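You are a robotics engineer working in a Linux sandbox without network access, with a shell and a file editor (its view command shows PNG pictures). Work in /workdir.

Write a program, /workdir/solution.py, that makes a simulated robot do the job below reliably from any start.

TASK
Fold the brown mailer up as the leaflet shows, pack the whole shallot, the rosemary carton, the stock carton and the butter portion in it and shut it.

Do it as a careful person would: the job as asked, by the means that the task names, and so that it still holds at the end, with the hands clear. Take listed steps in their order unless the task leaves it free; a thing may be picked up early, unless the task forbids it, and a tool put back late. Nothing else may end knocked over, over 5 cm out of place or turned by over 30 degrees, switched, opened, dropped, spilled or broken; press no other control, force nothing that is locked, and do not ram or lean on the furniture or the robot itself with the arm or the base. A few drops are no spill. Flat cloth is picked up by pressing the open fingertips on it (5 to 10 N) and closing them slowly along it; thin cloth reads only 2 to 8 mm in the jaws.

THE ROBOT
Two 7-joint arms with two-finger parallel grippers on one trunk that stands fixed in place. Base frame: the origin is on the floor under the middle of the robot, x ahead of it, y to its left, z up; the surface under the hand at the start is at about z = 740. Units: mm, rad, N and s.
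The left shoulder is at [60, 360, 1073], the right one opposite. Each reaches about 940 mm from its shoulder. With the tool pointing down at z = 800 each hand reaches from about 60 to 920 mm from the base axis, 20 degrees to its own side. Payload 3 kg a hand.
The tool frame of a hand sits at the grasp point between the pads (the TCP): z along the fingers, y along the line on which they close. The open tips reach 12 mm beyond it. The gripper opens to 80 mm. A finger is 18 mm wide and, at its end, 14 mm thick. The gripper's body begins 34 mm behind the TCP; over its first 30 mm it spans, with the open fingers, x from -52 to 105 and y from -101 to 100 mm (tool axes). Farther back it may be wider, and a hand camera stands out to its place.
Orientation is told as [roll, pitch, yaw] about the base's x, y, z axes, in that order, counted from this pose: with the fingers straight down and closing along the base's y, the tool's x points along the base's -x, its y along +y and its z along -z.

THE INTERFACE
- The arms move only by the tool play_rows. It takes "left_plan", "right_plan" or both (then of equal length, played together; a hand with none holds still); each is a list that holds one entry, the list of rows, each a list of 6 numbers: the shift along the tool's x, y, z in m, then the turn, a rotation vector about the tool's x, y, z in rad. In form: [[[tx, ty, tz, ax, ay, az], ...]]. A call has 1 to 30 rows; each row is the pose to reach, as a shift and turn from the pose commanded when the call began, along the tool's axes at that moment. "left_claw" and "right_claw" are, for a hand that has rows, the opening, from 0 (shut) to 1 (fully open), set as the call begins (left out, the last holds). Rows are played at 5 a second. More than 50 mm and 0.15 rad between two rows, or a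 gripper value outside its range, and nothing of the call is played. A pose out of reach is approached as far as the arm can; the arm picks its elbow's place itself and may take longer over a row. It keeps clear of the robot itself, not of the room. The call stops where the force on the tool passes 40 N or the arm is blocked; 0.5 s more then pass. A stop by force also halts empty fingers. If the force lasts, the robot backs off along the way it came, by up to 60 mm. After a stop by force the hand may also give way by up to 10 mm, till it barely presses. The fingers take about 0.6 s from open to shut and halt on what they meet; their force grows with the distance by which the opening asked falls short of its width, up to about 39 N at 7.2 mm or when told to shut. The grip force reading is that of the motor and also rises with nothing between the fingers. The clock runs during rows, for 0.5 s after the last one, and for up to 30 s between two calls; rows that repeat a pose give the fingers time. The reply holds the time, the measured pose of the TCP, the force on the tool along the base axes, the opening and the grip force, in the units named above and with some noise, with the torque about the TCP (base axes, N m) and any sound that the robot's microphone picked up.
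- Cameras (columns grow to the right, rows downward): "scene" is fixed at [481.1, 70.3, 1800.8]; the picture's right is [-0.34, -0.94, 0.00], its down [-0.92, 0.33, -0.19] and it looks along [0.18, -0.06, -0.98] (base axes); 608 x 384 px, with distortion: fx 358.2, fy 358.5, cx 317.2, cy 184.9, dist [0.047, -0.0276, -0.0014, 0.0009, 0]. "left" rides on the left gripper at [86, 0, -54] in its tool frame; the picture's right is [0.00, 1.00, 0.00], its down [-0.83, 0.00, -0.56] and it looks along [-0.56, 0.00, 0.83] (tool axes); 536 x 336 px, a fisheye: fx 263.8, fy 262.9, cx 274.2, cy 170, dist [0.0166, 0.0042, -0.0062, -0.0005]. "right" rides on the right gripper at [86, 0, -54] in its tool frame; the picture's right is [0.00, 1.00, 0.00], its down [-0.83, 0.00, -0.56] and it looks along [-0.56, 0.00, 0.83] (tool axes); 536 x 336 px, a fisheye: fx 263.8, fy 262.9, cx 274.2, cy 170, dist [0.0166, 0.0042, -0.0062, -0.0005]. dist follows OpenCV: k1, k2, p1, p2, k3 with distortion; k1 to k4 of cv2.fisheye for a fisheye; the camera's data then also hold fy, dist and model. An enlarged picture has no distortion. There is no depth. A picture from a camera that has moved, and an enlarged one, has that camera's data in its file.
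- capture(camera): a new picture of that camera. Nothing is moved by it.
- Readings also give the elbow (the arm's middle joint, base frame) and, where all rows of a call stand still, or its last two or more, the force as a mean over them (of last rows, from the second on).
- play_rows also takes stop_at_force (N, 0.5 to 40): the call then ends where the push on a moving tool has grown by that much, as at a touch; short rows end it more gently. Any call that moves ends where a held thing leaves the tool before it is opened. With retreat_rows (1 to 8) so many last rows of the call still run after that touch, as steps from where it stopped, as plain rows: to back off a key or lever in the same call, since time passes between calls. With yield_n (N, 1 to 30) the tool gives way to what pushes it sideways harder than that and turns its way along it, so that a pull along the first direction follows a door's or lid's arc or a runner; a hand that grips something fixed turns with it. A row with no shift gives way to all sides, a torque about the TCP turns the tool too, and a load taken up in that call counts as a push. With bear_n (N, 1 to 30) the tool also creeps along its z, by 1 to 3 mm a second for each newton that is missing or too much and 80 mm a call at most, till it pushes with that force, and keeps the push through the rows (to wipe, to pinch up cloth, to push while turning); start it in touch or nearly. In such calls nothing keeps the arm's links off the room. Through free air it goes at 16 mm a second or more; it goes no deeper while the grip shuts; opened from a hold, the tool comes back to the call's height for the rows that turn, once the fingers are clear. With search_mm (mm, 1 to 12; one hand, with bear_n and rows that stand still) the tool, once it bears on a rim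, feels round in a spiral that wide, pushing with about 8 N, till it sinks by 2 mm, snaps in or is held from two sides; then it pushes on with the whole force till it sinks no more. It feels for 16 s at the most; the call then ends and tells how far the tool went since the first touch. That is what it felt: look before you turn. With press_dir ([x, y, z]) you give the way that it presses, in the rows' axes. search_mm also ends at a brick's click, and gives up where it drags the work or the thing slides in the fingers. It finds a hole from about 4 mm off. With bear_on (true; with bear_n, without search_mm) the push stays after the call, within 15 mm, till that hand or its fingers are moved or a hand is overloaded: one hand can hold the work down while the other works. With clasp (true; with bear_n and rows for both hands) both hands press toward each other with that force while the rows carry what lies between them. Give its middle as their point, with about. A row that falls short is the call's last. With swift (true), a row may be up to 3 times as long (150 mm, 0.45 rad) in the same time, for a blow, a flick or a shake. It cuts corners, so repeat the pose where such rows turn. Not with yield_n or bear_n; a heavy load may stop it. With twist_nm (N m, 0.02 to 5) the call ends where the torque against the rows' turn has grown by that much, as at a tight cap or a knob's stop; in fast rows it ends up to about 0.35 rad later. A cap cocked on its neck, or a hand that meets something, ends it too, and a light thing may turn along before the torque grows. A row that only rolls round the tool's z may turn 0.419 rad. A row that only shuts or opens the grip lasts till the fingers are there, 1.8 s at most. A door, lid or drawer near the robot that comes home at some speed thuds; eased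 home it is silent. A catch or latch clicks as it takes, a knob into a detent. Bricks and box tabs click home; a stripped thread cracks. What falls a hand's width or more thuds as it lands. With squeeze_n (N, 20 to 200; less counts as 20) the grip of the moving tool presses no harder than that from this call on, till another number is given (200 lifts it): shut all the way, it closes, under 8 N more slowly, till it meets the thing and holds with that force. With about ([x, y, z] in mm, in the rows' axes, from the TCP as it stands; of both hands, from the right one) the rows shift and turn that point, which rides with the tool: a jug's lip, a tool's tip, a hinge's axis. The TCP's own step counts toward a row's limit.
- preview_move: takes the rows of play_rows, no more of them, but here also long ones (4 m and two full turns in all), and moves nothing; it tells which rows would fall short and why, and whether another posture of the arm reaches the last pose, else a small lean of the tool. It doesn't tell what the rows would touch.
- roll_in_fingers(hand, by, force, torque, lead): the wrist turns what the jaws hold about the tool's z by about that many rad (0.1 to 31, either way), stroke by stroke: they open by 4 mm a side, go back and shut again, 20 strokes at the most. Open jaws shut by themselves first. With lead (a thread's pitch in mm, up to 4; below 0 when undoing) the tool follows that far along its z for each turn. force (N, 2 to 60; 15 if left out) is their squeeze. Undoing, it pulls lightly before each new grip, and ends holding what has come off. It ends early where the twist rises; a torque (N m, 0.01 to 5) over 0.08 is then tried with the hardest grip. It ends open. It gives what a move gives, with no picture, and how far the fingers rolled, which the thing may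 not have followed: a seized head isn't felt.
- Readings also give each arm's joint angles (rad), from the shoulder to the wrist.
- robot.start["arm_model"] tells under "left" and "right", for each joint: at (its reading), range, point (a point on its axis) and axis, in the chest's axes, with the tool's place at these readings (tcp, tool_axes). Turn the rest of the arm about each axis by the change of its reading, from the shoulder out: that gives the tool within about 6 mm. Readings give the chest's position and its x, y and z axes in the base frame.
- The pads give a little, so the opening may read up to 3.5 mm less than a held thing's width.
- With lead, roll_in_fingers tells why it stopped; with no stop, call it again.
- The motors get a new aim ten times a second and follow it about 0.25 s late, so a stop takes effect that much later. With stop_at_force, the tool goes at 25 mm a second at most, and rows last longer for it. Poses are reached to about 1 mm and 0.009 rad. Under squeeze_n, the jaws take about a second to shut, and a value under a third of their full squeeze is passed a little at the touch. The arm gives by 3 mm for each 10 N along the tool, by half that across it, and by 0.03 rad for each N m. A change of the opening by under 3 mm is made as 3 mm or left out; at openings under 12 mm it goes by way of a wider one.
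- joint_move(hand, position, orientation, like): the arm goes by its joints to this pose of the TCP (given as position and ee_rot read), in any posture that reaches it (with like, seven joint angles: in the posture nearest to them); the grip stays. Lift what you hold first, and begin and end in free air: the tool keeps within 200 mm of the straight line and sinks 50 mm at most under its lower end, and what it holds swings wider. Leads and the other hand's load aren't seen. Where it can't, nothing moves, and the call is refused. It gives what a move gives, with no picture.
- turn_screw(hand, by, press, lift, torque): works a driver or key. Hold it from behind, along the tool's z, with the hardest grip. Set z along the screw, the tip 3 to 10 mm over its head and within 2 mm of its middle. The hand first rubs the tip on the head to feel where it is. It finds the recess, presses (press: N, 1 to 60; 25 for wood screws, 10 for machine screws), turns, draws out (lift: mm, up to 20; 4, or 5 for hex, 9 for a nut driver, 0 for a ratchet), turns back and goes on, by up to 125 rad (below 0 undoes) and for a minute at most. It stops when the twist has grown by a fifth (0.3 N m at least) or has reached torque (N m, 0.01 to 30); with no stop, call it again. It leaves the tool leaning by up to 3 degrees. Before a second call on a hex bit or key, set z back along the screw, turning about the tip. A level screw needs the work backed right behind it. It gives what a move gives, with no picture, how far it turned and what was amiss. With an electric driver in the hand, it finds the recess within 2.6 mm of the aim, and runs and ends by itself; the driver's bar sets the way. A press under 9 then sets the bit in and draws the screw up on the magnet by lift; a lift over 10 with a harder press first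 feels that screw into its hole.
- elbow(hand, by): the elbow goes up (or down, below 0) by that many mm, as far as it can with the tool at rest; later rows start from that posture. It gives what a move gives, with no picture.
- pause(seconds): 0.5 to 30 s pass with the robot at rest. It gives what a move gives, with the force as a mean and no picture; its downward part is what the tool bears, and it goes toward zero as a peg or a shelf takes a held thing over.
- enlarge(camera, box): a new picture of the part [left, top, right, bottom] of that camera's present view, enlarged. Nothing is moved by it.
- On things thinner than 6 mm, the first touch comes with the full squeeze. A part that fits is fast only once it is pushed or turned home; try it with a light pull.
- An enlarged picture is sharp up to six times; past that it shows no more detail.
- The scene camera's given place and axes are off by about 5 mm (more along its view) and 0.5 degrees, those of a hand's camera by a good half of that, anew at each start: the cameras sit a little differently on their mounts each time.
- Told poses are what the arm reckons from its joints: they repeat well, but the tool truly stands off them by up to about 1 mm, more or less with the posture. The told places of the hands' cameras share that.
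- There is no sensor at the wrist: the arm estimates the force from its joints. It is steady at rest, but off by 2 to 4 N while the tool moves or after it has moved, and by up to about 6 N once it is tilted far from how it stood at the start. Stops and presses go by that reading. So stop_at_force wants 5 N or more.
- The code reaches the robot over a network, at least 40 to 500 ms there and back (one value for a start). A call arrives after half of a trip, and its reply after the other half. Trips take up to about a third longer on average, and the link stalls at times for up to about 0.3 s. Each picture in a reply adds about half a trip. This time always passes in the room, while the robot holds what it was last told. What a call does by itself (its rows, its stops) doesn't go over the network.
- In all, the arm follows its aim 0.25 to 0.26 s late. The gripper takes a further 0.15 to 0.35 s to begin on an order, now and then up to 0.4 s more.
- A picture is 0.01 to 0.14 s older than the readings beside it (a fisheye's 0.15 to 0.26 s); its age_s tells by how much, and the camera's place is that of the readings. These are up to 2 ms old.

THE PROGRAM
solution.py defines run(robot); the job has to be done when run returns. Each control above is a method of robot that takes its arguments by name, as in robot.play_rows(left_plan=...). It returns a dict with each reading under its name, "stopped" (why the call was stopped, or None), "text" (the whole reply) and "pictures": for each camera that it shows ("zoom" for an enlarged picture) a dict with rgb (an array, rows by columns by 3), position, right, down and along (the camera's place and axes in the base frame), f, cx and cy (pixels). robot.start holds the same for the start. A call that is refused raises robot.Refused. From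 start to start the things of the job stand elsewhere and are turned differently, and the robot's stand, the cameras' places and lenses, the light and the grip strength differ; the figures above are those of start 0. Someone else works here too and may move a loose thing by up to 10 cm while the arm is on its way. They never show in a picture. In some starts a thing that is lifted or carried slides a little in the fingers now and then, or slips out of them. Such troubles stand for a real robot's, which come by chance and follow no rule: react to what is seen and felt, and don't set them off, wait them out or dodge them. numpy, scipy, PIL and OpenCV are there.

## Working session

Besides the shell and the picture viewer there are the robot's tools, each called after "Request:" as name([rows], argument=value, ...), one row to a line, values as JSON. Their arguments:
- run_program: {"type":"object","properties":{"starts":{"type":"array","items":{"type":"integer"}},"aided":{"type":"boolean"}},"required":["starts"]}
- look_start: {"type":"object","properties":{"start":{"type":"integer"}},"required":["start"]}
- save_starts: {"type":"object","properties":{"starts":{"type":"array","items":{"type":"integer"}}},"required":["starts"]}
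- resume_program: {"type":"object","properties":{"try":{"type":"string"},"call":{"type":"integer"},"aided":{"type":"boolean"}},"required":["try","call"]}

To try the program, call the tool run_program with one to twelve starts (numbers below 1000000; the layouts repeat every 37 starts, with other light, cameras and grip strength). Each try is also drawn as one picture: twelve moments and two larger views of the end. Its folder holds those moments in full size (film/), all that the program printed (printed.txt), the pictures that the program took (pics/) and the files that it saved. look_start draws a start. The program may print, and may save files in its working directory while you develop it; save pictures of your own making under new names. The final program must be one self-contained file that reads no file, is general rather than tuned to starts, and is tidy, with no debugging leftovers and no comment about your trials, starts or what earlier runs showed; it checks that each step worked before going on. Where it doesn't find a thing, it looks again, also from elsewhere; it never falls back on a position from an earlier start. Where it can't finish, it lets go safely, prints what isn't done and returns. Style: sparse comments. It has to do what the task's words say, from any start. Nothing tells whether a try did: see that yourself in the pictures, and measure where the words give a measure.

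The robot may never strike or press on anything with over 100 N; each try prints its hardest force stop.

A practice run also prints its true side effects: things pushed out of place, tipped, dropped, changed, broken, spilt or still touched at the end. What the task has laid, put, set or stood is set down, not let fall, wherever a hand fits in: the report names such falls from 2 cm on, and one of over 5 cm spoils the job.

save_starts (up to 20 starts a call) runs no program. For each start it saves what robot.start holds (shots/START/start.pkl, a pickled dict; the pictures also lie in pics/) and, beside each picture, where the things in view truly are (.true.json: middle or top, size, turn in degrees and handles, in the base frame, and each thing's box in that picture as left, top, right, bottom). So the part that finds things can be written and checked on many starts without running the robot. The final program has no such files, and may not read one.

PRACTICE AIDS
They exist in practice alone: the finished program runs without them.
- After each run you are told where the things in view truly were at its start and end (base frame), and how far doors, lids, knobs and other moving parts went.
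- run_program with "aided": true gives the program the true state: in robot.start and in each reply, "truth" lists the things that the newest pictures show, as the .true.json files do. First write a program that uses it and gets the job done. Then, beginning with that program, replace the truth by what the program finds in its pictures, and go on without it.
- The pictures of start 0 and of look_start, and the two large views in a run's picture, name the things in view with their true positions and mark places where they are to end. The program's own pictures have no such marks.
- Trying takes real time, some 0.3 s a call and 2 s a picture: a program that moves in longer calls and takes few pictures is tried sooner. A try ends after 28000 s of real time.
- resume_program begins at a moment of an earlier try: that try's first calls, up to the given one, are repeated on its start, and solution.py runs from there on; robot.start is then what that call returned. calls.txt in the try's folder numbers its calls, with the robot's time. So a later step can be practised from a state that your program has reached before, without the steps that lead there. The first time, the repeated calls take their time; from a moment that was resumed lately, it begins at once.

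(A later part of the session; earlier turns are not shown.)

```bash
cd /workdir; wc -l src/*.py; cat src/f_job.py
```

```text
  202 src/a_geom.py
  322 src/b_vision.py
  288 src/c_arms.py
  140 src/d_poses.py
  117 src/e_plan.py
  664 src/f_job.py
 1733 total


class Job:
    def __init__(self, robot):
        self.rig = Rig(robot)
        self.hands = self.rig.left, self.rig.right
        self.cameras = {name: Camera(name) for name in ('scene', 'left', 'right')}
        self.scene = self.box = self.room = self.planner = None
        self.items, self.packed = {}, []
        self.lead = self.rig.right
        self.swivels = 0, 20

    def steps(self):
        yield 'find the mailer and the groceries', self.survey
        yield 'raise the front wall', self.raise_front
        yield 'raise the back wall', self.raise_back
        for first in (True, False):
            for ear in ('front ear', 'back ear'):
                yield f'fold in a {ear}', lambda ear=ear, first=first: self.fold_ear(ear, self.worker(first))
        for first in (False, True):
            yield 'roll and lock a side wall', lambda first=first: self.fold_side(self.worker(first))
        for name in PACKING:
            yield f'pack the {name}', lambda name=name: self.pack(name)
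        yield 'crease the tuck flap', self.crease_flap
        yield 'fold in the lid wings', self.crease_wings
        yield 'shut the lid', self.shut

    def attempt(self, step, tries=4):
        for remaining in reversed(range(tries)):
            try:
                return step()
            except Failed as trouble:
                print(f'Trouble: {trouble}')
                self.withdraw()
                if not remaining:
                    raise
                if self.planner:
                    self.try_to(self.observe)

    @staticmethod
    def try_to(action, *arguments):
        try:
            action(*arguments)
        except Failed as trouble:
            print(f'Trouble: {trouble}')
            return False
        return True

    @property
    def M(self):
        return frame_of(self.box)

    def angle(self, name):
        return self.box.get(name, 0.0)

    def work(self, paths, **options):
        """Moves hands along poses given in the mailer's frame."""
        return self.rig.move({hand: self.M @ np.array(path) for hand, path in paths.items()}, **options)

    def both(self, path_of, **options):
        """Moves both hands, each on its own side of the centred mailer."""
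        self.work({hand: path_of(-hand.side) for hand in self.hands}, **options)

    def rest(self, hand, opening=80):
        hand.travel(above(470, 320 * hand.side, 280, -60 * hand.side, -18), opening, self.swivels)

    def stand_aside(self, hand):
        hand.travel(above(340, 580 * hand.side, 310, -60 * hand.side, -20), 80, (0, 20))

    def withdraw(self):
        """Lets go of everything and brings the hands to rest."""
        for hand in self.hands:
            self.try_to(self.back_off, hand)
        for hand in sorted(self.hands, key=lambda hand: hand.side * hand.aim[1, 3]):
            self.try_to(self.rest, hand)

    def back_off(self, hand):
        if hand.holds in GOODS and hand.width() > 12:
            self.set_down(hand, self.items[hand.holds])
        hand.holds = None
        if hand.aim[2, 3] < TABLE + 250:
            if hand.width() < 60:
                hand.grip(hand.width() + (8 if hand.width() > 25 else 20), squeeze_n=200)
            hand.move(back(hand.aim, 70 if hand.aim[2, 2] < -0.5 else 130), speed=15)
        hand.rise(310 if self.box and self.angle('back') else 200)

    # Looking

    def view(self, name):
        return View(self.cameras[name], self.rig.call('capture', camera=name)['pictures'][name])

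    def zoom(self, points, margin):
        uv = self.scene.project(np.reshape(points, (-1, 3)))
        size = np.array(self.scene.rgb.shape[1::-1])
        box = np.r_[np.clip(uv.min(0) - margin / 3, 0, size - 40), np.clip(uv.max(0) + margin / 3, 40, size)]
        reply = self.rig.call('enlarge', camera='scene', box=box.astype(int).tolist())
        return View(self.cameras['scene'], reply['pictures']['zoom'])

    def sweep(self, x, y, height, yaw, pitch):
        self.rig.move({hand: above(x, y * hand.side, height, yaw * hand.side, pitch) for hand in self.hands}, hold=1)
        return [self.view(hand.name) for hand in self.hands]

    def survey(self):
        views = self.sweep(430, 360, 320, 0, 25)
        self.scene = self.view('scene')
        views.append(self.scene)
        box = search(MAILER, {'x': 540, 'y': 0, 'yaw': 0}, views, 'card', 320, 10, range(0, 360, 6))
        close = self.zoom(MAILER.rim(box), 60)
        views += self.sweep(540, 260, 270, -90, 10) + self.sweep(640, 230, 260, -165, 0)
        box, _, share, count = fit(MAILER, box, {'x': 50, 'y': 50, 'yaw': 20}, views + [close],
                                   reaches=(30, 20, 12, 8, 5, 3, 2.5), calibrate=True)
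        if share < 0.85 or count < 400:
            raise Failed('the mailer was not found')
        self.box = box
        self.items = {name: find_item(name, views) for name in GOODS}
        for name, item in self.items.items():
            self.items[name] = item or self.find(name)
        self.room = Room(views, box, self.items.values())
        self.planner = Planner(self.hands, self.room)

    def find(self, name):
        """Looks for a grocery all over the table, from one place after another."""
        for place in ((430, 360, 320, 0, 25), (620, 440, 320, -30, 10), (400, 480, 320, -70, 25)):
            item = find_item(name, self.sweep(*place) + [self.view('scene')])
            if item:
                return item
        raise Failed(f'the {name} was not found')

    def observe(self, *unsure):
        """Updates the mailer's place and creases; the unsure ones may stand anyhow. Tells how far it has moved."""
        views = [self.view(hand.name) for hand in self.hands]
        for wide in (False, True):
            box = dict(self.box)
            if wide:
                views.append(self.zoom(MAILER.rim(box), 130))
                box = search(MAILER, box, views, 'card', 140, 7, range(-60, 61, 4))
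            for name in unsure:
                box[name] = scan(box, name, range(0, 121, 6), views)
            doubt = {'x': 15, 'y': 15, 'yaw': 6, **{name: 5 for name in PANELS if box.get(name) or name in unsure}}
            box, spread, share, count = fit(MAILER, box, doubt, views)
            if share > 0.8 and count > 60 and max(spread['x'], spread['y'], 3 * spread['yaw']) < 2:
                distance, angle = apart(self.M, frame_of(box))
                self.box = box
                return distance + 3 * angle
        raise Failed('the mailer is not seen clearly')

    def confirm(self, *unsure):
        if self.observe(*unsure) > 20:
            raise Failed('the mailer has moved')

    def check(self, name, expected, least):
        self.box[name] = expected
        self.observe(name)
        if self.angle(name) < least:
            raise Failed(f'the crease {name} stands at {self.angle(name):.0f} degrees')

    # The groceries

    def relief(self, without):
        height = self.room.relief([item for name, item in self.items.items() if name != without])
        points = np.r_[MAILER.face(self.box), MAILER.rim(self.box)[1]]
        np.maximum.at(height, tuple(self.room.cells(points).T), points[:, 2] - TABLE)
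        return height

    def grasp(self, name, offset=0):
        return self.planner.grasp(self.items[name], 10.5 if name == 'shallot' else 12, offset, self.relief(name))

    def pick(self, name, offset=0, onward=lambda hand: []):
        """Takes a grocery, looking again just before the fingers go down. Tells by which hand."""
        looked = None
        for _ in range(6):
            _, hand, T, opening = self.grasp(name, offset)
            if hand is None:
                raise Failed(f'the {name} is out of reach')
            if looked and looked[0] is hand and max(apart(T, looked[1])) < 12:
                break
            if self.crosses(hand, T):
                self.stand_aside(hand.other)
            hand.travel([hand.arm.aloft(T, 135), hand.arm.aloft(T, 60), T, *onward(hand)], opening)
            item = self.items[name]
            seen = find_item(name, [self.view(hand.name)], item['x'], item['y'], 170)
            self.items[name], looked = seen or self.find(name), seen and (hand, T)
        else:
            raise Failed(f'the {name} does not stay put')
        hand.move(hand.arm.aloft(T, 60), opening=opening)
        if hand.move(T, speed=5, hold=1, stop_at_force=7):
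            raise Failed(f'the fingers met something beside the {name}')
        hand.grip(0, 6, squeeze_n=20)
        if abs(hand.width() + 1 - self.items[name]['size'][1]) > 5:
            raise Failed(f'missed the {name}')
        hand.holds = name
        return hand

    @staticmethod
    def crosses(hand, T):
        return hand.side * (T[1, 3] - hand.other.aim[1, 3]) < 450

    def carry(self, hand, goal):
        """Carries the held grocery to a place over the goal, as low as what lies between allows."""
        relief = self.relief(hand.holds)
        length, width, _ = self.items[hand.holds]['size']
        cloud = np.r_[BODY, fingers(width), block(-length / 2 - 20, length / 2 + 20, -width / 2, width / 2, 22, 36, 8)]
        for height in (45, 65, 85, 120, 160, 320):
            start, end = hand.arm.aloft(hand.aim, height), up(goal, TABLE + height - goal[2, 3])
            if not any(self.room.clashes(relief, moved(T, cloud)) for T in between(start, end, hand.side, 16)):
                break
        hand.move([start, end], speed=30)

    def set_down(self, hand, spot):
        yaw = spot['yaw'] + 180 * round(wrap(yaw_of(hand.aim @ pose([0, 0, 0], DOWN)) - spot['yaw']) / 180)
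        T = above(spot['x'], spot['y'], 24, yaw)
        if apart(hand.aim, T)[0] > 15:
            self.carry(hand, T)
        hand.move(T, speed=5, stop_at_force=7)
        self.items[hand.holds] = spot
        self.release(hand, 14)

    @staticmethod
    def release(hand, spare):
        hand.holds = None
        hand.grip(hand.width() + spare, 3, squeeze_n=200)
        hand.move(up(hand.aim, 95), hold=1)

    def clear_way(self, places):
        """Parks the groceries that lie where the mailer and the hands will pass."""
        outline = cv2.convexHull(np.concatenate([moved(M, EXTENT)[:, :2] for M in places]).astype(np.float32))
        needed = self.room.draw([outline[:, 0], rectangle(0, 1100, self.planner.y - 335, self.planner.y + 335)])
        while True:
            names = [name for name, item in self.items.items() if needed[self.room.draw([footprint(item)])].any()]
            if not names:
                return
            self.attempt(lambda: self.park(min(names, key=lambda name: self.grasp(name)[0]), needed))

    def park(self, name, needed):
        hand = self.pick(name)
        self.set_down(hand, self.planner.free_spot(self.items[name], hand, self.relief(name), needed))
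        self.rest(hand)

    def pack(self, name):
        self.let_go()
        self.swivels = 0, 20
        self.centre()
        u, v, twist, offset, slide = PACKING[name]

        def over(z, v=v - slide):
            return tip(u, v, z, 270 + twist) @ pose([offset, 0, 0])
        hand = self.pick(name, offset, lambda hand: self.M @ [tip(-260 * hand.side, -65, 105, 270), over(105), over(21)])
        self.carry(hand, self.M @ tip(-260 * hand.side, -65, 105, 270))
        self.work({hand: [tip(-260 * hand.side, -65, 105, 270), over(105, -50), over(105)]}, hold=1)
        seen = self.in_hand(hand)
        if abs(seen - offset) > 9:
            raise Failed(f'the {name} has slid in the fingers')
        offset = max(seen, v - 13)
        self.confirm()
        if self.work({hand: [over(92), over(72)]}, speed=5, stop_at_force=7):
            raise Failed(f'the {name} met a wall')
        self.work({hand: over(45)}, speed=15)
        if not self.work({hand: over(21)}, speed=4, stop_at_force=7) and slide:
            self.work({hand: over(21, v)}, speed=4, hold=1)
        self.release(hand, 7)
        item = self.items[name] = placed_at(self.items[name], self.M @ pose([u, v, 0], turn(z=90 + twist)))
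        seen = find_item(name, [self.view(hand.name)], item['x'], item['y'], 90)
        self.work({hand: [tip(u, -65, 115, 270), tip(-260 * hand.side, -65, 150, 270)]})
        if not seen:
            raise Failed(f'the {name} is not in the mailer')
        self.items[name] = seen
        self.packed.append(name)

    def in_hand(self, hand):
        """How far off its middle the grocery is held."""
        T, item = hand.at(), self.items[hand.holds]
        seen = fit_item(hand.holds, item['size'], [self.view(hand.name)], T[0, 3], T[1, 3], T[2, 3] - TABLE - 24)
        if seen['score'] < 0.15:
            raise Failed(f'the {hand.holds} is not seen in the hand')
        return (T[:2, 3] - [seen['x'], seen['y']]) @ T[:2, 0]

    # The front and back walls

    def raise_front(self):
        if self.angle('front') > 40:
            return
        for distance in range(0, 240, 40):
            M = self.M @ pose([0, distance, 0])
            plan = self.planner.front(M)
            drag = plan and self.planner.drag(M, 55)
            shove = drag and distance and self.planner.shove(self.M, distance)
            if drag and (shove or not distance):
                break
        else:
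            raise Failed('the front wall is out of reach')
        self.clear_way([self.M] + drag[2][:25])
        if shove:
            self.shove(shove, distance)
            plan = self.planner.front(self.M) or plan
        hand, u, facing, swivel = plan
        self.stand_aside(hand)
        hand.other.travel(self.M @ [presser(u, 15, 110), presser(u, 15, 0)], 80, [swivel])
        self.work({hand.other: presser(u, 15, 14)})
        self.work({hand.other: presser(u, 15, -7)}, speed=4, hold=1)
        hand.travel(self.M @ ploughing(u, facing), 0)
        self.confirm()
        if self.angle('front') < 12:
            self.lift_edge(hand, u, facing)
        self.work({hand: [pusher(u, facing, -142, 20), pusher(u, facing, -140, 4)]}, speed=10, hold=1)
        self.work({hand: [plough(u, facing, angle) for angle in range(15, 96, 4)]})
        self.rig.pause(10)
        self.work({hand: [plough(u, facing, angle) for angle in (85, 75, 65)]
                   + [pusher(u, facing, -145, 55, 30), pusher(u, facing, -160, 110, 10)]}, speed=15)
        self.work({hand.other: [presser(u, 15, 20), presser(u, 60, 130)]}, hold=1)
        self.check('front', 55, 40)
        self.withdraw()

    def lift_edge(self, hand, u, facing):
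        """Lifts the flat front wall by the friction of a fingertip on its edge, so that it stays a little open."""
        self.work({hand: [pusher(u, facing, -145, 25), pusher(u, facing, -139, 6)]}, speed=15, hold=1)
        floor = 0.4 - hand.feel(self.M @ pusher(u, facing, -139, 0), np.array([0, 0, -1]), 2.5)
        self.work({hand: [pusher(u, facing, -139, floor), pusher(u, facing, -137, floor)]}, speed=2, hold=1)
< truncated lines 326-362 >
...and.holds = angle, None
        hand.grip(26, 3)
        self.work({hand: hover(grip_at(angle), 140)}, hold=1)

    def drag(self, hand, s, places):
        """Slides the pinched mailer through the places, with its front wall upright."""
        grip = front_grip(s, 88)
        self.work({hand: [front_grip(s, angle) for angle in np.linspace(self.angle('front'), 88, 4)]}, spin=5)
        shift = inv(places[0]) @ self.M
        try:
            hand.move([up(M @ blend(shift, np.eye(4), t) @ grip, 3) for M, t in zip(places, np.linspace(0, 1, len(places)))]
                      + [places[-1] @ grip], speed=18, spin=4.5, hold=1)
        finally:
            self.box = placed_at(self.box, hand.aim @ inv(grip))

    def near(self, goal, distance, angle):
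        return np.less(apart(self.M, goal), (distance, angle)).all()

    def raise_back(self):
        hand = self.lead.other
        if not self.near(self.planner.bench(hand), 20, 7):
            plan = self.planner.drag(self.M, self.angle('front'))
            if not plan:
                raise Failed('the mailer cannot be brought within reach')
            dragger, s, places, hand = plan
            self.lead = hand.other
            self.clear_way(places[:25])
            self.stand_aside(dragger.other)
            self.pinch(dragger, lambda angle: front_grip(s, angle), dragging(s, places, 60),
                       320 if self.angle('back') else 170)
            self.drag(dragger, s, places)
            self.unpinch(dragger, lambda angle: front_grip(s, angle), 60)
            self.observe('front')
            self.withdraw()
            if not self.near(self.planner.bench(hand), 20, 7):
                raise Failed('the mailer has not followed the hand')
        s, helper = hand.side, hand.other

        def swing(*keys):
            self.work({hand: [hinged(s, *key) for key in steps(keys, 5)]}, speed=12, spin=4.6)
        self.pinch(hand, lambda angle: front_grip(s, angle),
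                   self.M @ [hinged(s, 45, 55, 4), hinged(s, 138, 15, 7), hinged(s, 0, 70, 0), hinged(s, 0, 127, 0)])
        if self.angle('back') < 50:
            self.work({hand: front_grip(s, 55)}, speed=5, spin=4)
            if self.angle('back') < 20:
                helper.travel(self.M @ [presser(0, 308, 120), presser(0, 308, 0)], 80, (0, 20))
                self.box['front'] = 55
                self.confirm()
                self.work({helper: presser(0, 308, 12)})
                self.work({helper: presser(0, 308, -4)}, speed=2, hold=1)
            swing((0, 55, 0), (10, 60, 2), (20, 65, 4), (45, 55, 4), (70, 28, 4), (87, 12, 7))
            if self.angle('back') < 20:
                self.work({helper: [presser(0, 310, 20), presser(0, 370, 140)]})
            self.stand_aside(helper)
            self.box['back'] = 30
            swing((87, 12, 7), (110, 15, 7), (125, 15, 7), (138, 15, 7))
            self.rig.pause(12)
            swing((138, 15, 7), (110, 15, 6), (85, 20, 3), (60, 30, 0), (30, 45, 0), (0, 70, 0))
        swing((0, 70, 0), (0, 100, 0), (0, 127, 0))
        self.rig.pause(12)
        swing((0, 127, 0), (0, 100, 0), (0, 75, 0))
        self.unpinch(hand, lambda angle: front_grip(s, angle), 75)
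        self.check('back', 64, 50)

    # The side walls

    def worker(self, first):
        return self.lead.other if first else self.lead

    def centre(self):
        """Turns and slides the mailer to the middle, with its front toward the robot."""
        goal, hand = self.planner.centre(), self.lead
        if self.near(goal, 22, 7):
            return
        s = -hand.side
        self.let_go()
        self.stand_aside(hand.other)
        hand.rise(320)
        places = [blend(self.M, goal, t) for t in np.linspace(0, 1, 13)]
        self.pinch(hand, lambda angle: front_grip(s, angle), dragging(s, places, 75), 320)
        rest = self.angle('front')
        self.drag(hand, s, places)
        self.unpinch(hand, lambda angle: front_grip(s, angle), rest)
        self.rest(hand.other)
        self.observe()
        if not self.near(goal, 22, 7):
            raise Failed('the mailer has not followed the hand')

    def hold(self, hand):
        """Has this hand hold the front wall upright and press the mailer onto the table."""
        self.swivels = SWIVELS
        self.centre()
        if not hand.holds:
            self.let_go()
            self.rest(hand.other)
            self.pinch(hand, lambda angle: front_hold(-hand.side, angle), [], swivels=[60])
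            self.box['front'] = 90
            self.work({hand: front_hold(-hand.side, 90)}, speed=5, spin=4)
            self.work({hand: up(front_hold(-hand.side, 90), -7)}, speed=2, hold=1)
            self.confirm()

    def let_go(self):
        for hand in self.hands:
            if hand.holds:
                locked = any(self.angle(('inner', s)) > 80 for s in (-1, 1))
                self.work({hand: front_hold(-hand.side, 90)}, speed=4)
                self.unpinch(hand, lambda angle: front_hold(-hand.side, angle), 90 if locked else 76)
                self.rest(hand)

    def fold_ear(self, kind, hand):
        s = -hand.side
        ear = kind, s
        self.hold(hand.other)
        wall = self.angle(PANELS[ear][0])

        def outward(angle, gap, u, z):
            return pose([s * u, 0, z]) @ behind_ear(ear, wall, angle, gap)
        path = [behind_ear(ear, wall, angle) for angle in np.linspace(0, 135, 19)]
        hand.travel(self.M @ [outward(0, 10, 110, 110), *path[::3]], 0)
        self.work({hand: outward(0, 10, 35, 8)})
        self.work({hand: outward(0, 10, 0, 0)}, speed=20)
        self.work({hand: path}, speed=8)
        self.rig.pause(10)
        self.work({hand: [behind_ear(ear, wall, angle) for angle in range(125, 59, -10)] + [outward(60, 0, 60, 50)]},
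                  speed=15)
        self.rest(hand)
        self.check(ear, 82, 62)

    def fold_side(self, hand):
        s = -hand.side
        self.hold(hand.other)
        hand.travel(self.M @ [straddle(s, 262, 130, 8), straddle(s, 236, 14, 8), roll(s, 63), roll(s, 135)], STRADDLE)
        self.lift_side(hand, s)
        unloaded = hand.read('wrist_force')[2]
        self.work({hand: [roll(s, angle) for angle in range(63, 85, 3)]}, hold=1)
        for angle in range(90, 136, 5):
            self.work({hand: roll(s, angle)}, speed=1.5, hold=1)
            for _ in range(15):
                if hand.read('wrist_force')[2] - unloaded < 13:
                    break
                self.rig.pause(2)
        locked = self.lock_side(hand, s)
        self.rest(hand)
        self.box.update({('top', s): 88, ('inner', s): 92, ('front ear', s): 90, ('back ear', s): 90, 'back': 88.5})
        self.check(('outer', s), 90, 83)
        if not locked:
            raise Failed('the tabs have not clicked')

    def lift_side(self, hand, s):
        """Lifts the box to get a finger to the side's edge, and swings the outer wall up."""
        def held(angle, z):
            return up(front_hold(-s, angle), z)
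        if self.angle(('inner', -s)) > 80:
            lift = [held(90, z) for z in (2, 23, 15, 7, 0)]
        else:
            lift = [held(75, 3), held(72, 42), held(74, 28), held(77, 14), held(80, 0)]
        self.work({hand.other: [held(90, 0)] + lift[:2]}, speed=10, hold=1)
        self.work({hand: [straddle(s, 262, 90, 8), straddle(s, 250, 14, 8)]}, opening=STRADDLE)
        self.work({hand: straddle(s, 236, 14, 8)}, speed=3, hold=1)
        self.work({hand: [straddle(s, u, z, 8) for u, z in ((235, 17), (231, 22), (225, 30))], hand.other: lift[2:]},
                  speed=4, hold=1)
        self.work({hand.other: [held(90, 0), held(90, -7)]}, speed=3, hold=1)
        arc = (25, 116, 8), (35, 112, 5), (50, 108, 0), (70, 108, 0), (90, 108, 0), (105, 107, 0), (116, 105, 0)
        self.work({hand: [straddle(s, 108 + r * cos(a), r * sin(a), lean) for a, r, lean in arc]}, speed=6, hold=1)

    def lock_side(self, hand, s):
        """Squeezes the double wall together and presses it down until its tabs click."""
        def move(*points, **options):
            self.work({hand: [tip(s * u, -5, z, 270, s * lean) for u, z, lean in points]}, **{'speed': 2, **options})
        clicks = self.rig.clicks
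        for u, z, opening in ((102, 33, 36), (103, 30, 26), (104, 27, 18)):
            move((u, z, 0), opening=opening, hold=2)
        for opening in (6.5, 5.5, 7.5, 6.5):
            if hand.width() < 19.5:
                move((105, 25, 0), opening=15 if hand.width() < 12 else None)
                hand.grip(opening, 5)
            for _ in range(3):
                if hand.width() < 13:
                    break
                # The tabs have caught on the floor: rocking the wall frees them.
                move((101, 28, -7), spin=2.3, opening=22, hold=1)
                hand.grip(0)
                move((102, 28, 2), (104, 29, 11), spin=1.15, hold=3)
                move((105, 27, 0), spin=2.3, hold=1)
                if hand.width() < 13:
                    hand.grip(14, 2)
                    move((105, 25, 0))
                    hand.grip(opening, 5)
            if hand.width() > 13:
                break
            move((105, 12, 0), speed=1.5, hold=2)
            for _ in range(5):
                if self.rig.clicks < clicks + 2:
                    self.rig.pause(2)
            if self.rig.clicks > clicks:
                move((105, 10.5, 0), speed=1.5)
                self.rig.pause(3)
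                break
        move((105, 23, 0), speed=4)
        hand.grip(28, 3)
        move((105, 120, 0), speed=45)
        return self.rig.clicks > clicks

    # The lid

    def lid(self):
        return lid_frame(self.angle('lid') + self.angle('back') - 89.5)

    def beside(self, hand, opening):
        hand.travel(self.M @ lid_frame(0) @ from_side(-hand.side, 260, 270, -10), opening, [15])

    def crease_flap(self):
        self.centre()
        hand = self.lead.other
        s = -hand.side
        self.rest(hand.other)
        self.beside(hand, 32)
        self.confirm('flap')
        lid, start = self.lid(), self.angle('flap')
        self.work({hand: lid @ back(flap_grip(s, start), 90)})
        self.work({hand: lid @ flap_grip(s, start)}, speed=20, hold=1)
        hand.grip(0, 5)
        if not 1.5 < hand.width() < 6:
            raise Failed('missed the tuck flap')
        self.work({hand: [lid @ flap_grip(s, angle, 2.5) for angle in np.linspace(start, 100, 17)]})
        self.rig.pause(3)
        self.work({hand: [lid @ flap_grip(s, angle, 1) for angle in np.linspace(95, 55, 7)]})
        self.work({hand: lid @ flap_grip(s, 55)}, opening=24, hold=3)
        self.work({hand: lid @ back(flap_grip(s, 55), 110)})
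        self.beside(hand, 32)
        self.check('flap', 55, 40)

    def crease_wings(self):
        wings = [('wing', s) for s in (-1, 1)]
        self.centre()
        for hand in self.hands:
            self.beside(hand, 32)
        self.confirm(*wings)
        lid = self.lid()
        start = {s: self.angle(('wing', s)) for s in (-1, 1)}
        if min(start.values()) < 40:
            self.open_wings(lid, {s: min(angle, 50) for s, angle in start.items()})
        # Caged between the lid and a finger, the wings are bent far enough to stay square.
        self.both(lambda s: lid @ wing_cage(s, 150, 32, 11), opening=32, hold=2)
        self.both(lambda s: lid @ wing_cage(s, 56, 32, 11), speed=6, hold=1)
        self.both(lambda s: lid @ wing_cage(s, 56, 20, 1), opening=20, hold=4)
        self.rig.pause(6)
        for opening in (36, 56, 76):
            self.both(lambda s: lid @ wing_cage(s, 56, opening, 1), speed=5, opening=opening)
        self.both(lambda s: lid @ [wing_cage(s, 70, 76, 5), wing_cage(s, 230, 76, 5)], hold=1)
        self.box.update({wing: 94 for wing in wings})
        self.observe(*wings)
        if min(map(self.angle, wings)) < 82:
            raise Failed('a wing stands out')

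    def open_wings(self, lid, start):
        """Bends the wings by their tips, then pushes them square with the palms."""
        self.both(lambda s: lid @ back(wing_grip(s, start[s]), 70), opening=32)
        self.both(lambda s: lid @ wing_grip(s, start[s]), speed=20, hold=1)
        self.both(lambda s: lid @ wing_grip(s, start[s]), opening=0, hold=4)
        if not all(1.5 < hand.width() < 6 for hand in self.hands):
            raise Failed('missed a wing')
        loose = {s: max(25, angle) for s, angle in start.items()}
        self.both(lambda s: [lid @ wing_grip(s, angle) for angle in np.linspace(start[s], 50, 15)])
        self.rig.pause(2)
        self.both(lambda s: [lid @ wing_grip(s, angle) for angle in np.linspace(50, loose[s], 6)])
        self.both(lambda s: lid @ wing_grip(s, loose[s]), opening=80, hold=3)
        self.both(lambda s: lid @ wing_palm(s, loose[s], 12), speed=15, hold=1)
        self.both(lambda s: [lid @ wing_palm(s, angle, gap) for angle, gap in np.linspace((loose[s], 0), (90, -1), 12)],
                  speed=7, hold=1)
        self.both(lambda s: lid @ wing_palm(s, 90, 90), speed=20)

    def shut(self):
        self.centre()
        hand, helper = self.lead.other, self.lead
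        s = -hand.side
        helper.travel(self.M @ [on_wall(-s, 220, 60), on_wall(-s, 104.5, 0)], 80, (0, 20))
        hand.rise(300)
        hand.travel(self.M @ [tip(s * 60, 30, 300, 90 - 90 * s), lid_frame(0) @ lid_cage(s, 55), on_lid(s, 80, 13)],
                    CAGE, (40, 60))
        self.confirm('lid')
        self.work({helper: [on_wall(-s, 150, 20), on_wall(-s, 104.5, 4)]})
        self.work({helper: on_wall(-s, 104.5, -5)}, speed=3, hold=1)
        start, flap = self.angle('lid') + self.angle('back') - 89.5, self.angle('flap')
        if start < 68:
            cage = lid_frame(start) @ lid_cage(s, flap)
            self.work({hand: [up(back(cage, 20), 40), back(cage, 20), back(cage, 6)]}, speed=20, hold=1)
            self.work({hand: [lid_frame(start) @ lid_cage(s, angle) for angle in np.linspace(flap, 110, 9)]}, speed=3)
            self.work({hand: [lid_frame(angle) @ lid_cage(s, 111) for angle in np.linspace(start, 72.5, 30)]}, speed=6)
            self.work({hand: [on_lid(s, 73.9, 23), on_lid(s, 77.9, 13)]}, speed=2, spin=2.3, hold=1)
        else:
            self.work({hand: up(on_lid(s, start, 0), 15)})
        self.work({hand: on_lid(s, 84.5, 0)}, speed=3, hold=1)
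        self.work({hand: on_lid(s, 91.7, 0)}, speed=2, hold=4)
        self.work({hand: up(on_lid(s, 90, 0), 130)}, speed=15)
        self.work({helper: [on_wall(-s, 104.5, 20), on_wall(-s, 230, 60)]}, speed=25)
        self.rest(hand)
        self.box['flap'] = 90
        self.check('lid', 89, 85)


def run(robot):
    job = Job(robot)
    todo = list(job.steps())
    while todo:
        if not job.try_to(job.attempt, todo[0][1]):
            print('Not done:', '; '.join(name for name, _ in todo))
            return
        todo.pop(0)
    job.withdraw()
    print('The mailer is folded, packed and shut.')
```

```bash
cd /workdir; cat src/a_geom.py src/d_poses.py
```

```text
"""Fold the mailer, pack the four groceries and shut it."""
import re

import cv2
import numpy as np
from numpy.linalg import inv, norm
from scipy.spatial.transform import Rotation

TABLE = 740.0
CARD = 3.2
SIDE = {'left': 1, 'right': -1}
OTHER = {'left': 'right', 'right': 'left'}
DOWN = np.diag([-1.0, 1.0, -1.0])


class Failed(Exception):
    """A step could not be completed."""


# Geometry: millimetres and degrees, poses as 4 x 4 matrices.

def cos(a):
    return np.cos(np.radians(a))


def sin(a):
    return np.sin(np.radians(a))


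def wrap(a, period=360):
    return (a + period / 2) % period - period / 2


def turn(x=0.0, y=0.0, z=0.0):
    return cv2.Rodrigues(np.radians([float(x), float(y), float(z)]))[0]


def turn_of(R):
    return Rotation.from_matrix(R).as_rotvec(degrees=True)


def pose(p, R=None):
    T = np.eye(4)
    T[:3, 3] = p
    if R is not None:
        T[:3, :3] = R
    return T


def axes(x, z):
    z = np.asarray(z, float) / norm(z)
    x = np.asarray(x, float) - z * np.dot(x, z)
    x /= norm(x)
    return np.c_[x, np.cross(z, x), z]


def moved(T, points):
    return np.asarray(points, float) @ T[:3, :3].T + T[:3, 3]


def on_table(x, y, yaw=0.0):
    return pose([x, y, TABLE], turn(z=yaw))


def yaw_of(T):
    return np.degrees(np.arctan2(T[1, 0], T[0, 0]))


def above(x, y, height, yaw=0.0, pitch=0.0):
    return pose([x, y, TABLE + height], turn(z=yaw) @ turn(y=pitch) @ DOWN)


def up(T, d):
    return pose([0, 0, d]) @ T


def back(T, d):
    return T @ pose([0, 0, -d])


def apart(A, B):
    return norm(A[:3, 3] - B[:3, 3]), norm(turn_of(A[:3, :3].T @ B[:3, :3]))


def blend(A, B, t):
    R = A[:3, :3] @ turn(*turn_of(A[:3, :3].T @ B[:3, :3]) * t)
    return pose(A[:3, 3] + (B[:3, 3] - A[:3, 3]) * t, R)


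def steps(keys, n):
    """n even steps from each key to the next, without the first key."""
    keys = np.asarray(keys, float)
    return [a + (b - a) * t for a, b in zip(keys, keys[1:]) for t in np.arange(1, n + 1) / n]


def grid(*ranges):
    return np.stack(np.meshgrid(*ranges, indexing='ij'), -1).reshape(-1, len(ranges)).astype(float)


def rectangle(u0, u1, v0, v1):
    return [(u0, v0), (u1, v0), (u1, v1), (u0, v1)]


def depth_in(outline, points):
    """How far each point lies inside a convex outline (negative outside)."""
    a = np.asarray(outline, float)
    e = np.roll(a, -1, 0) - a
    d = np.asarray(points)[:, None, :2] - a
    cross = (e[:, 0] * d[..., 1] - e[:, 1] * d[..., 0]) / norm(e, axis=1)
    return np.maximum(cross.min(1), (-cross).min(1))


# The mailer's frame: origin under the middle of its floor, u to the right, v toward the lid.
# Side s is -1 (left) or 1 (right). A crease is given by a point on it and its outward normal.

def crease(u, v, nu, nv, angle):
    p = np.array([u, v, CARD / 2])
    R = turn(nv * angle, -nu * angle)
    return pose(p - R @ p, R)


def panel_table():
    ear = [(105, 72), (169, 72), (169, 114), (145, 127), (105, 130)]
    wing = [(97, 133.5), (107, 136), (124.5, 150), (140, 172.5), (150.3, 191), (150.3, 240.5), (97, 259.3)]
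    flap = [(-92, 266.6), (92, 266.6), (92, 305), (86, 317), (72, 323), (-72, 323), (-86, 317), (-92, 305)]
    table = {
        'floor': (None, (0, 0, 0, 0), rectangle(-108.2, 108.2, -69, 69)),
        'front': ('floor', (0, -69, 0, -1), rectangle(-105, 105, -132, -69)),
        'back': ('floor', (0, 69, 0, 1), rectangle(-105, 105, 69, 132.2)),
        'lid': ('back', (0, 132.2, 0, 1), rectangle(-97, 97, 132.2, 266.6)),
        'flap': ('lid', (0, 266.6, 0, 1), flap)}
    for s in (-1, 1):
        for name, parent, u, outline in (
                ('front ear', 'front', 105, [(u, -v) for u, v in ear]),
                ('back ear', 'back', 105, ear),
                ('wing', 'lid', 97, wing),
                ('outer', 'floor', 108.2, rectangle(108.2, 171.3, -70, 70)),
                ('top', ('outer', s), 171.3, rectangle(171.3, 178, -66.5, 66.5)),
                ('inner', ('top', s), 178, [(178, -66), (239, -63), (239, 63), (178, 66)])):
            table[name, s] = parent, (s * u, 0, s, 0), [(s * a, b) for a, b in outline]
    return table


PANELS = panel_table()


def fold(name, angle):
    return crease(*PANELS[name][1], angle)


class Shape:
    """Flat slabs, sampled along their rims and over their faces. The state holds x, y, yaw and angles."""

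    def __init__(self, outlines, thickness, spacing):
        self.thickness = thickness
        self.rims, self.faces = [], []
        for outline in outlines:
            a = np.asarray(outline, float)
            rim = [p + (q - p) * (k + 0.5) / n
                   for p, q in zip(a, np.roll(a, -1, 0))
                   for n in [max(1, round(norm(q - p) / spacing))] for k in range(n)]
            self.rims.append(np.c_[rim, np.zeros(len(rim))])
            cells = grid(*[np.arange(lo + spacing, hi, 2 * spacing) for lo, hi in zip(a.min(0), a.max(0))])
            cells = cells[depth_in(a, cells) > 0] if len(cells) else cells
            self.faces.append(np.c_[cells, np.full(len(cells), thickness / 2)])
        ends = np.cumsum([0] + [len(rim) for rim in self.rims])
        self.spans = [np.arange(a, b) for a, b in zip(ends, ends[1:])]
        self.next = np.concatenate([np.roll(span, -1) for span in self.spans])
        self.prior = np.concatenate([np.roll(span, 1) for span in self.spans])

    def frames(self, state):
        return [up(frame_of(state), state.get('rise', 0))]

    def rim(self, state):
        """The lower and the upper rim points, 2 x n x 3."""
        frames = self.frames(state)
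        return np.array([np.concatenate([moved(T, rim + [0, 0, z]) for T, rim in zip(frames, self.rims)])
                         for z in (0, self.thickness)])

    def face(self, state):
        return np.concatenate([moved(T, face) for T, face in zip(self.frames(state), self.faces)])


class Blank(Shape):
    def frames(self, state):
        placed = {None: frame_of(state)}
        for name, (parent, _, _) in PANELS.items():
            placed[name] = placed[parent] @ fold(name, state[name]) if state.get(name) else placed[parent]
        return [placed[name] for name in PANELS]


def frame_of(state):
    return on_table(state['x'], state['y'], state['yaw'])


def placed_at(state, M):
    return {**state, 'x': M[0, 3], 'y': M[1, 3], 'yaw': yaw_of(M)}


MAILER = Blank([outline for _, _, outline in PANELS.values()], CARD, 7)

GOODS = {'butter': (75, 38, 22), 'rosemary': (120, 45, 22), 'stock': (88, 34, 22), 'shallot': (54, 34, 31)}


# Hand poses in the mailer's frame.

def tip(u, v, z, facing, lean_u=0, lean_v=0, at=(0, 0, 12)):
    """A hand from above with its point `at` on (u, v, z), its camera toward `facing`, leaning toward u and v."""
    R = turn(-lean_v, lean_u) @ turn(z=180 + facing) @ DOWN
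    return pose([u, v, z] - R @ at, R)


def presser(u, v, z):
    return tip(u, v, z, 90, 0, 26, (9, 0, 12))


def pusher(u, facing, v, z, lean=0):
    """Shut fingers that push toward the lid."""
    return tip(u, v, z, facing, 0, -lean, (9 * sin(facing), -13.5 * cos(facing), 12))


def plough(u, facing, angle):
    """The pusher behind the front wall when that stands at the angle."""
    lean = np.clip((angle - 15) * 0.75, 0, 30)
    along = np.array([-cos(angle), sin(angle)])
    corner = moved(fold('front', angle), [0, -132, 0])[1:]
    v, z = corner - 12 * (np.array([-sin(lean), cos(lean)]) if angle + lean < 90 else along)
    return pusher(u, facing, v + 2, z, lean)


def ploughing(u, facing):
    return [pusher(u, facing, -160, 110), pusher(u, facing, -139, 0), plough(u, facing, 55), plough(u, facing, 95),
            pusher(u, facing, -145, 55, 30)]


def hover(T, height):
    T = back(T, 80)
    return up(T, height - T[2, 3])


def front_grip(s, angle):
    return fold('front', angle) @ pose([s * 26, -122, CARD / 2], axes([s, 0, 0], [0, 1, 0]))


def dragging(s, places, angle):
    """The hand's poses while it slides the mailer through the places and lets the front wall go at the angle."""
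    last = front_grip(s, angle)
    return [M @ front_grip(s, 88) for M in places[::3]] + [places[-1] @ last, places[-1] @ hover(last, 140)]


def front_hold(s, angle):
    """A grip on the front wall that leans out of the other hand's way."""
    return fold('front', angle) @ pose([s * 45, -123, CARD / 2], axes([s, 0, 0], [-s * sin(25), cos(25), 0]))


def hinged(s, back_angle, front_angle, slack):
    """The grip on the front wall while the floor swings up about the back crease."""
    return crease(0, 69, 0, -1, back_angle) @ pose([0, slack, 0]) @ front_grip(s, front_angle)


def behind_ear(ear, wall_angle, angle, gap=0):
    """Shut fingers that just touch the outside of an ear."""
    wall, _, outline = PANELS[ear]
    s = ear[1]
    if wall == 'front':
        R = tip(0, 0, 0, 90 - 90 * s, s * 25)[:3, :3]
        point = s * np.interp(angle, [0, 40], [155, 150]), -96, 0
    else:
        R = tip(0, 0, 0, 270 + s * np.interp(angle, [0, 50], [45, 28]), s * np.interp(angle, [30, 110], [40, 27]),
                np.interp(angle, [0, 50], [-10, -20]))[:3, :3]
        point = s * np.interp(angle, [0, 60], [162, 152]), np.interp(angle, [0, 60], [107, 103]), 0
    X = fold(wall, wall_angle) @ fold(ear, angle)
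    T = pose(moved(X, point) - 12 * R[:, 2], R)
    inside = moved(inv(X) @ T, fingers(0))
    return pose(-X[:3, 2] * (inside[depth_in(outline, inside) > -0.6, 2].max(initial=0) + gap)) @ T


def straddle(s, u, z, lean=0, reach=13.5):
    """Half-open fingers across a side wall; the inner one's tip is at (u, z), `reach` from its pad."""
    return tip(s * u, -5, z, 270, s * lean, at=(0, s * (STRADDLE / 2 + reach), 12))


def roll(s, angle):
    """The straddling fingers on the inner wall, which is turned in by the angle from the upright outer wall."""
    wall = fold(('outer', 1), 90) @ fold(('top', 1), 0.6 * angle) @ fold(('inner', 1), 0.4 * angle)
    u, _, z = moved(wall, [229 if angle <= 90 else 215.5, 0, 0])
    return straddle(s, u, z, reach=13.5 if angle <= 90 else 0)


def lid_frame(angle):
    return pose([0, 0.7, 0]) @ fold('back', 89.5) @ fold('lid', angle)


def from_side(s, u, v, z, slant=0):
    """A level hand beside the upright lid; it is given in the flat lid's place."""
    return pose([s * u, v, z], axes([0, cos(slant), sin(slant)], [-s, 0, 0]))


def flap_grip(s, angle, press=0):
    R = axes([0, 1, 0], [-s * cos(12), -sin(12), 0])
    return pose([0, -press, 0]) @ fold('flap', angle) @ pose([s * 78, 298.6, CARD / 2] - 12 * R[:, 2], R)


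def wing_grip(s, angle):
    return fold(('wing', s), angle) @ from_side(s, 143, 217, CARD / 2)


def wing_palm(s, angle, gap):
    """The open hand with its palm on the wing's edge."""
    return from_side(s, 63 + 53.3 * cos(angle) + 1.6 * sin(angle) + gap, 227, 53.3 * sin(angle) - 20.4, 3)


def wing_cage(s, u, opening, gap):
    """One finger behind the lid and the other, with its tip at u, against the wing."""
    return from_side(s, u + 12, 217, opening / 2 - gap)


def lid_cage(s, flap_angle, press=2):
    """One finger behind the lid and the other on the flap, in the flat lid's place."""
    R = axes([s, 0, 0], [0, -cos(40), sin(40)])
    point = moved(fold('flap', flap_angle), [0, 298.6 - press, 0])
    return pose(point - R @ [0, s * CAGE / 2, 12], R)


def on_lid(s, angle, lean):
    """The cage's rear finger on the lid."""
    R = axes([s, 0, 0], [0, sin(lean), -cos(lean)])
    return pose(moved(lid_frame(angle), [0, 229, 0]) - R @ [0, -s * CAGE / 2, 12], R)


def on_wall(s, u, z):
    """Nearly level, open fingers over the top of a side wall."""
    R = axes([0, 0, 1], [-s * cos(8), 0, -sin(8)])
    return pose([s * u, 0, 66.3 + z] - R @ [-9, 0, 12], R)


STRADDLE, CAGE = 48, 43.5
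# The blank's outline with a margin, and the room that a hand needs before its front wall.
EXTENT = [(s * u, v, 0) for s in (-1, 1) for u, v in ((254, 80), (254, -80), (165, 255), (100, 338), (184, -145), (70, -225))]
# Where each grocery goes: u, v, its turn, how far off its middle it is held, and how far it is slid to the back wall.
PACKING = {'butter': (12, 31, 0, 19, 8), 'rosemary': (-47, 9, 0, 0, 9),
           'stock': (54, -11, 0, 10, 0), 'shallot': (6, -31, 33, 0, 0)}
```

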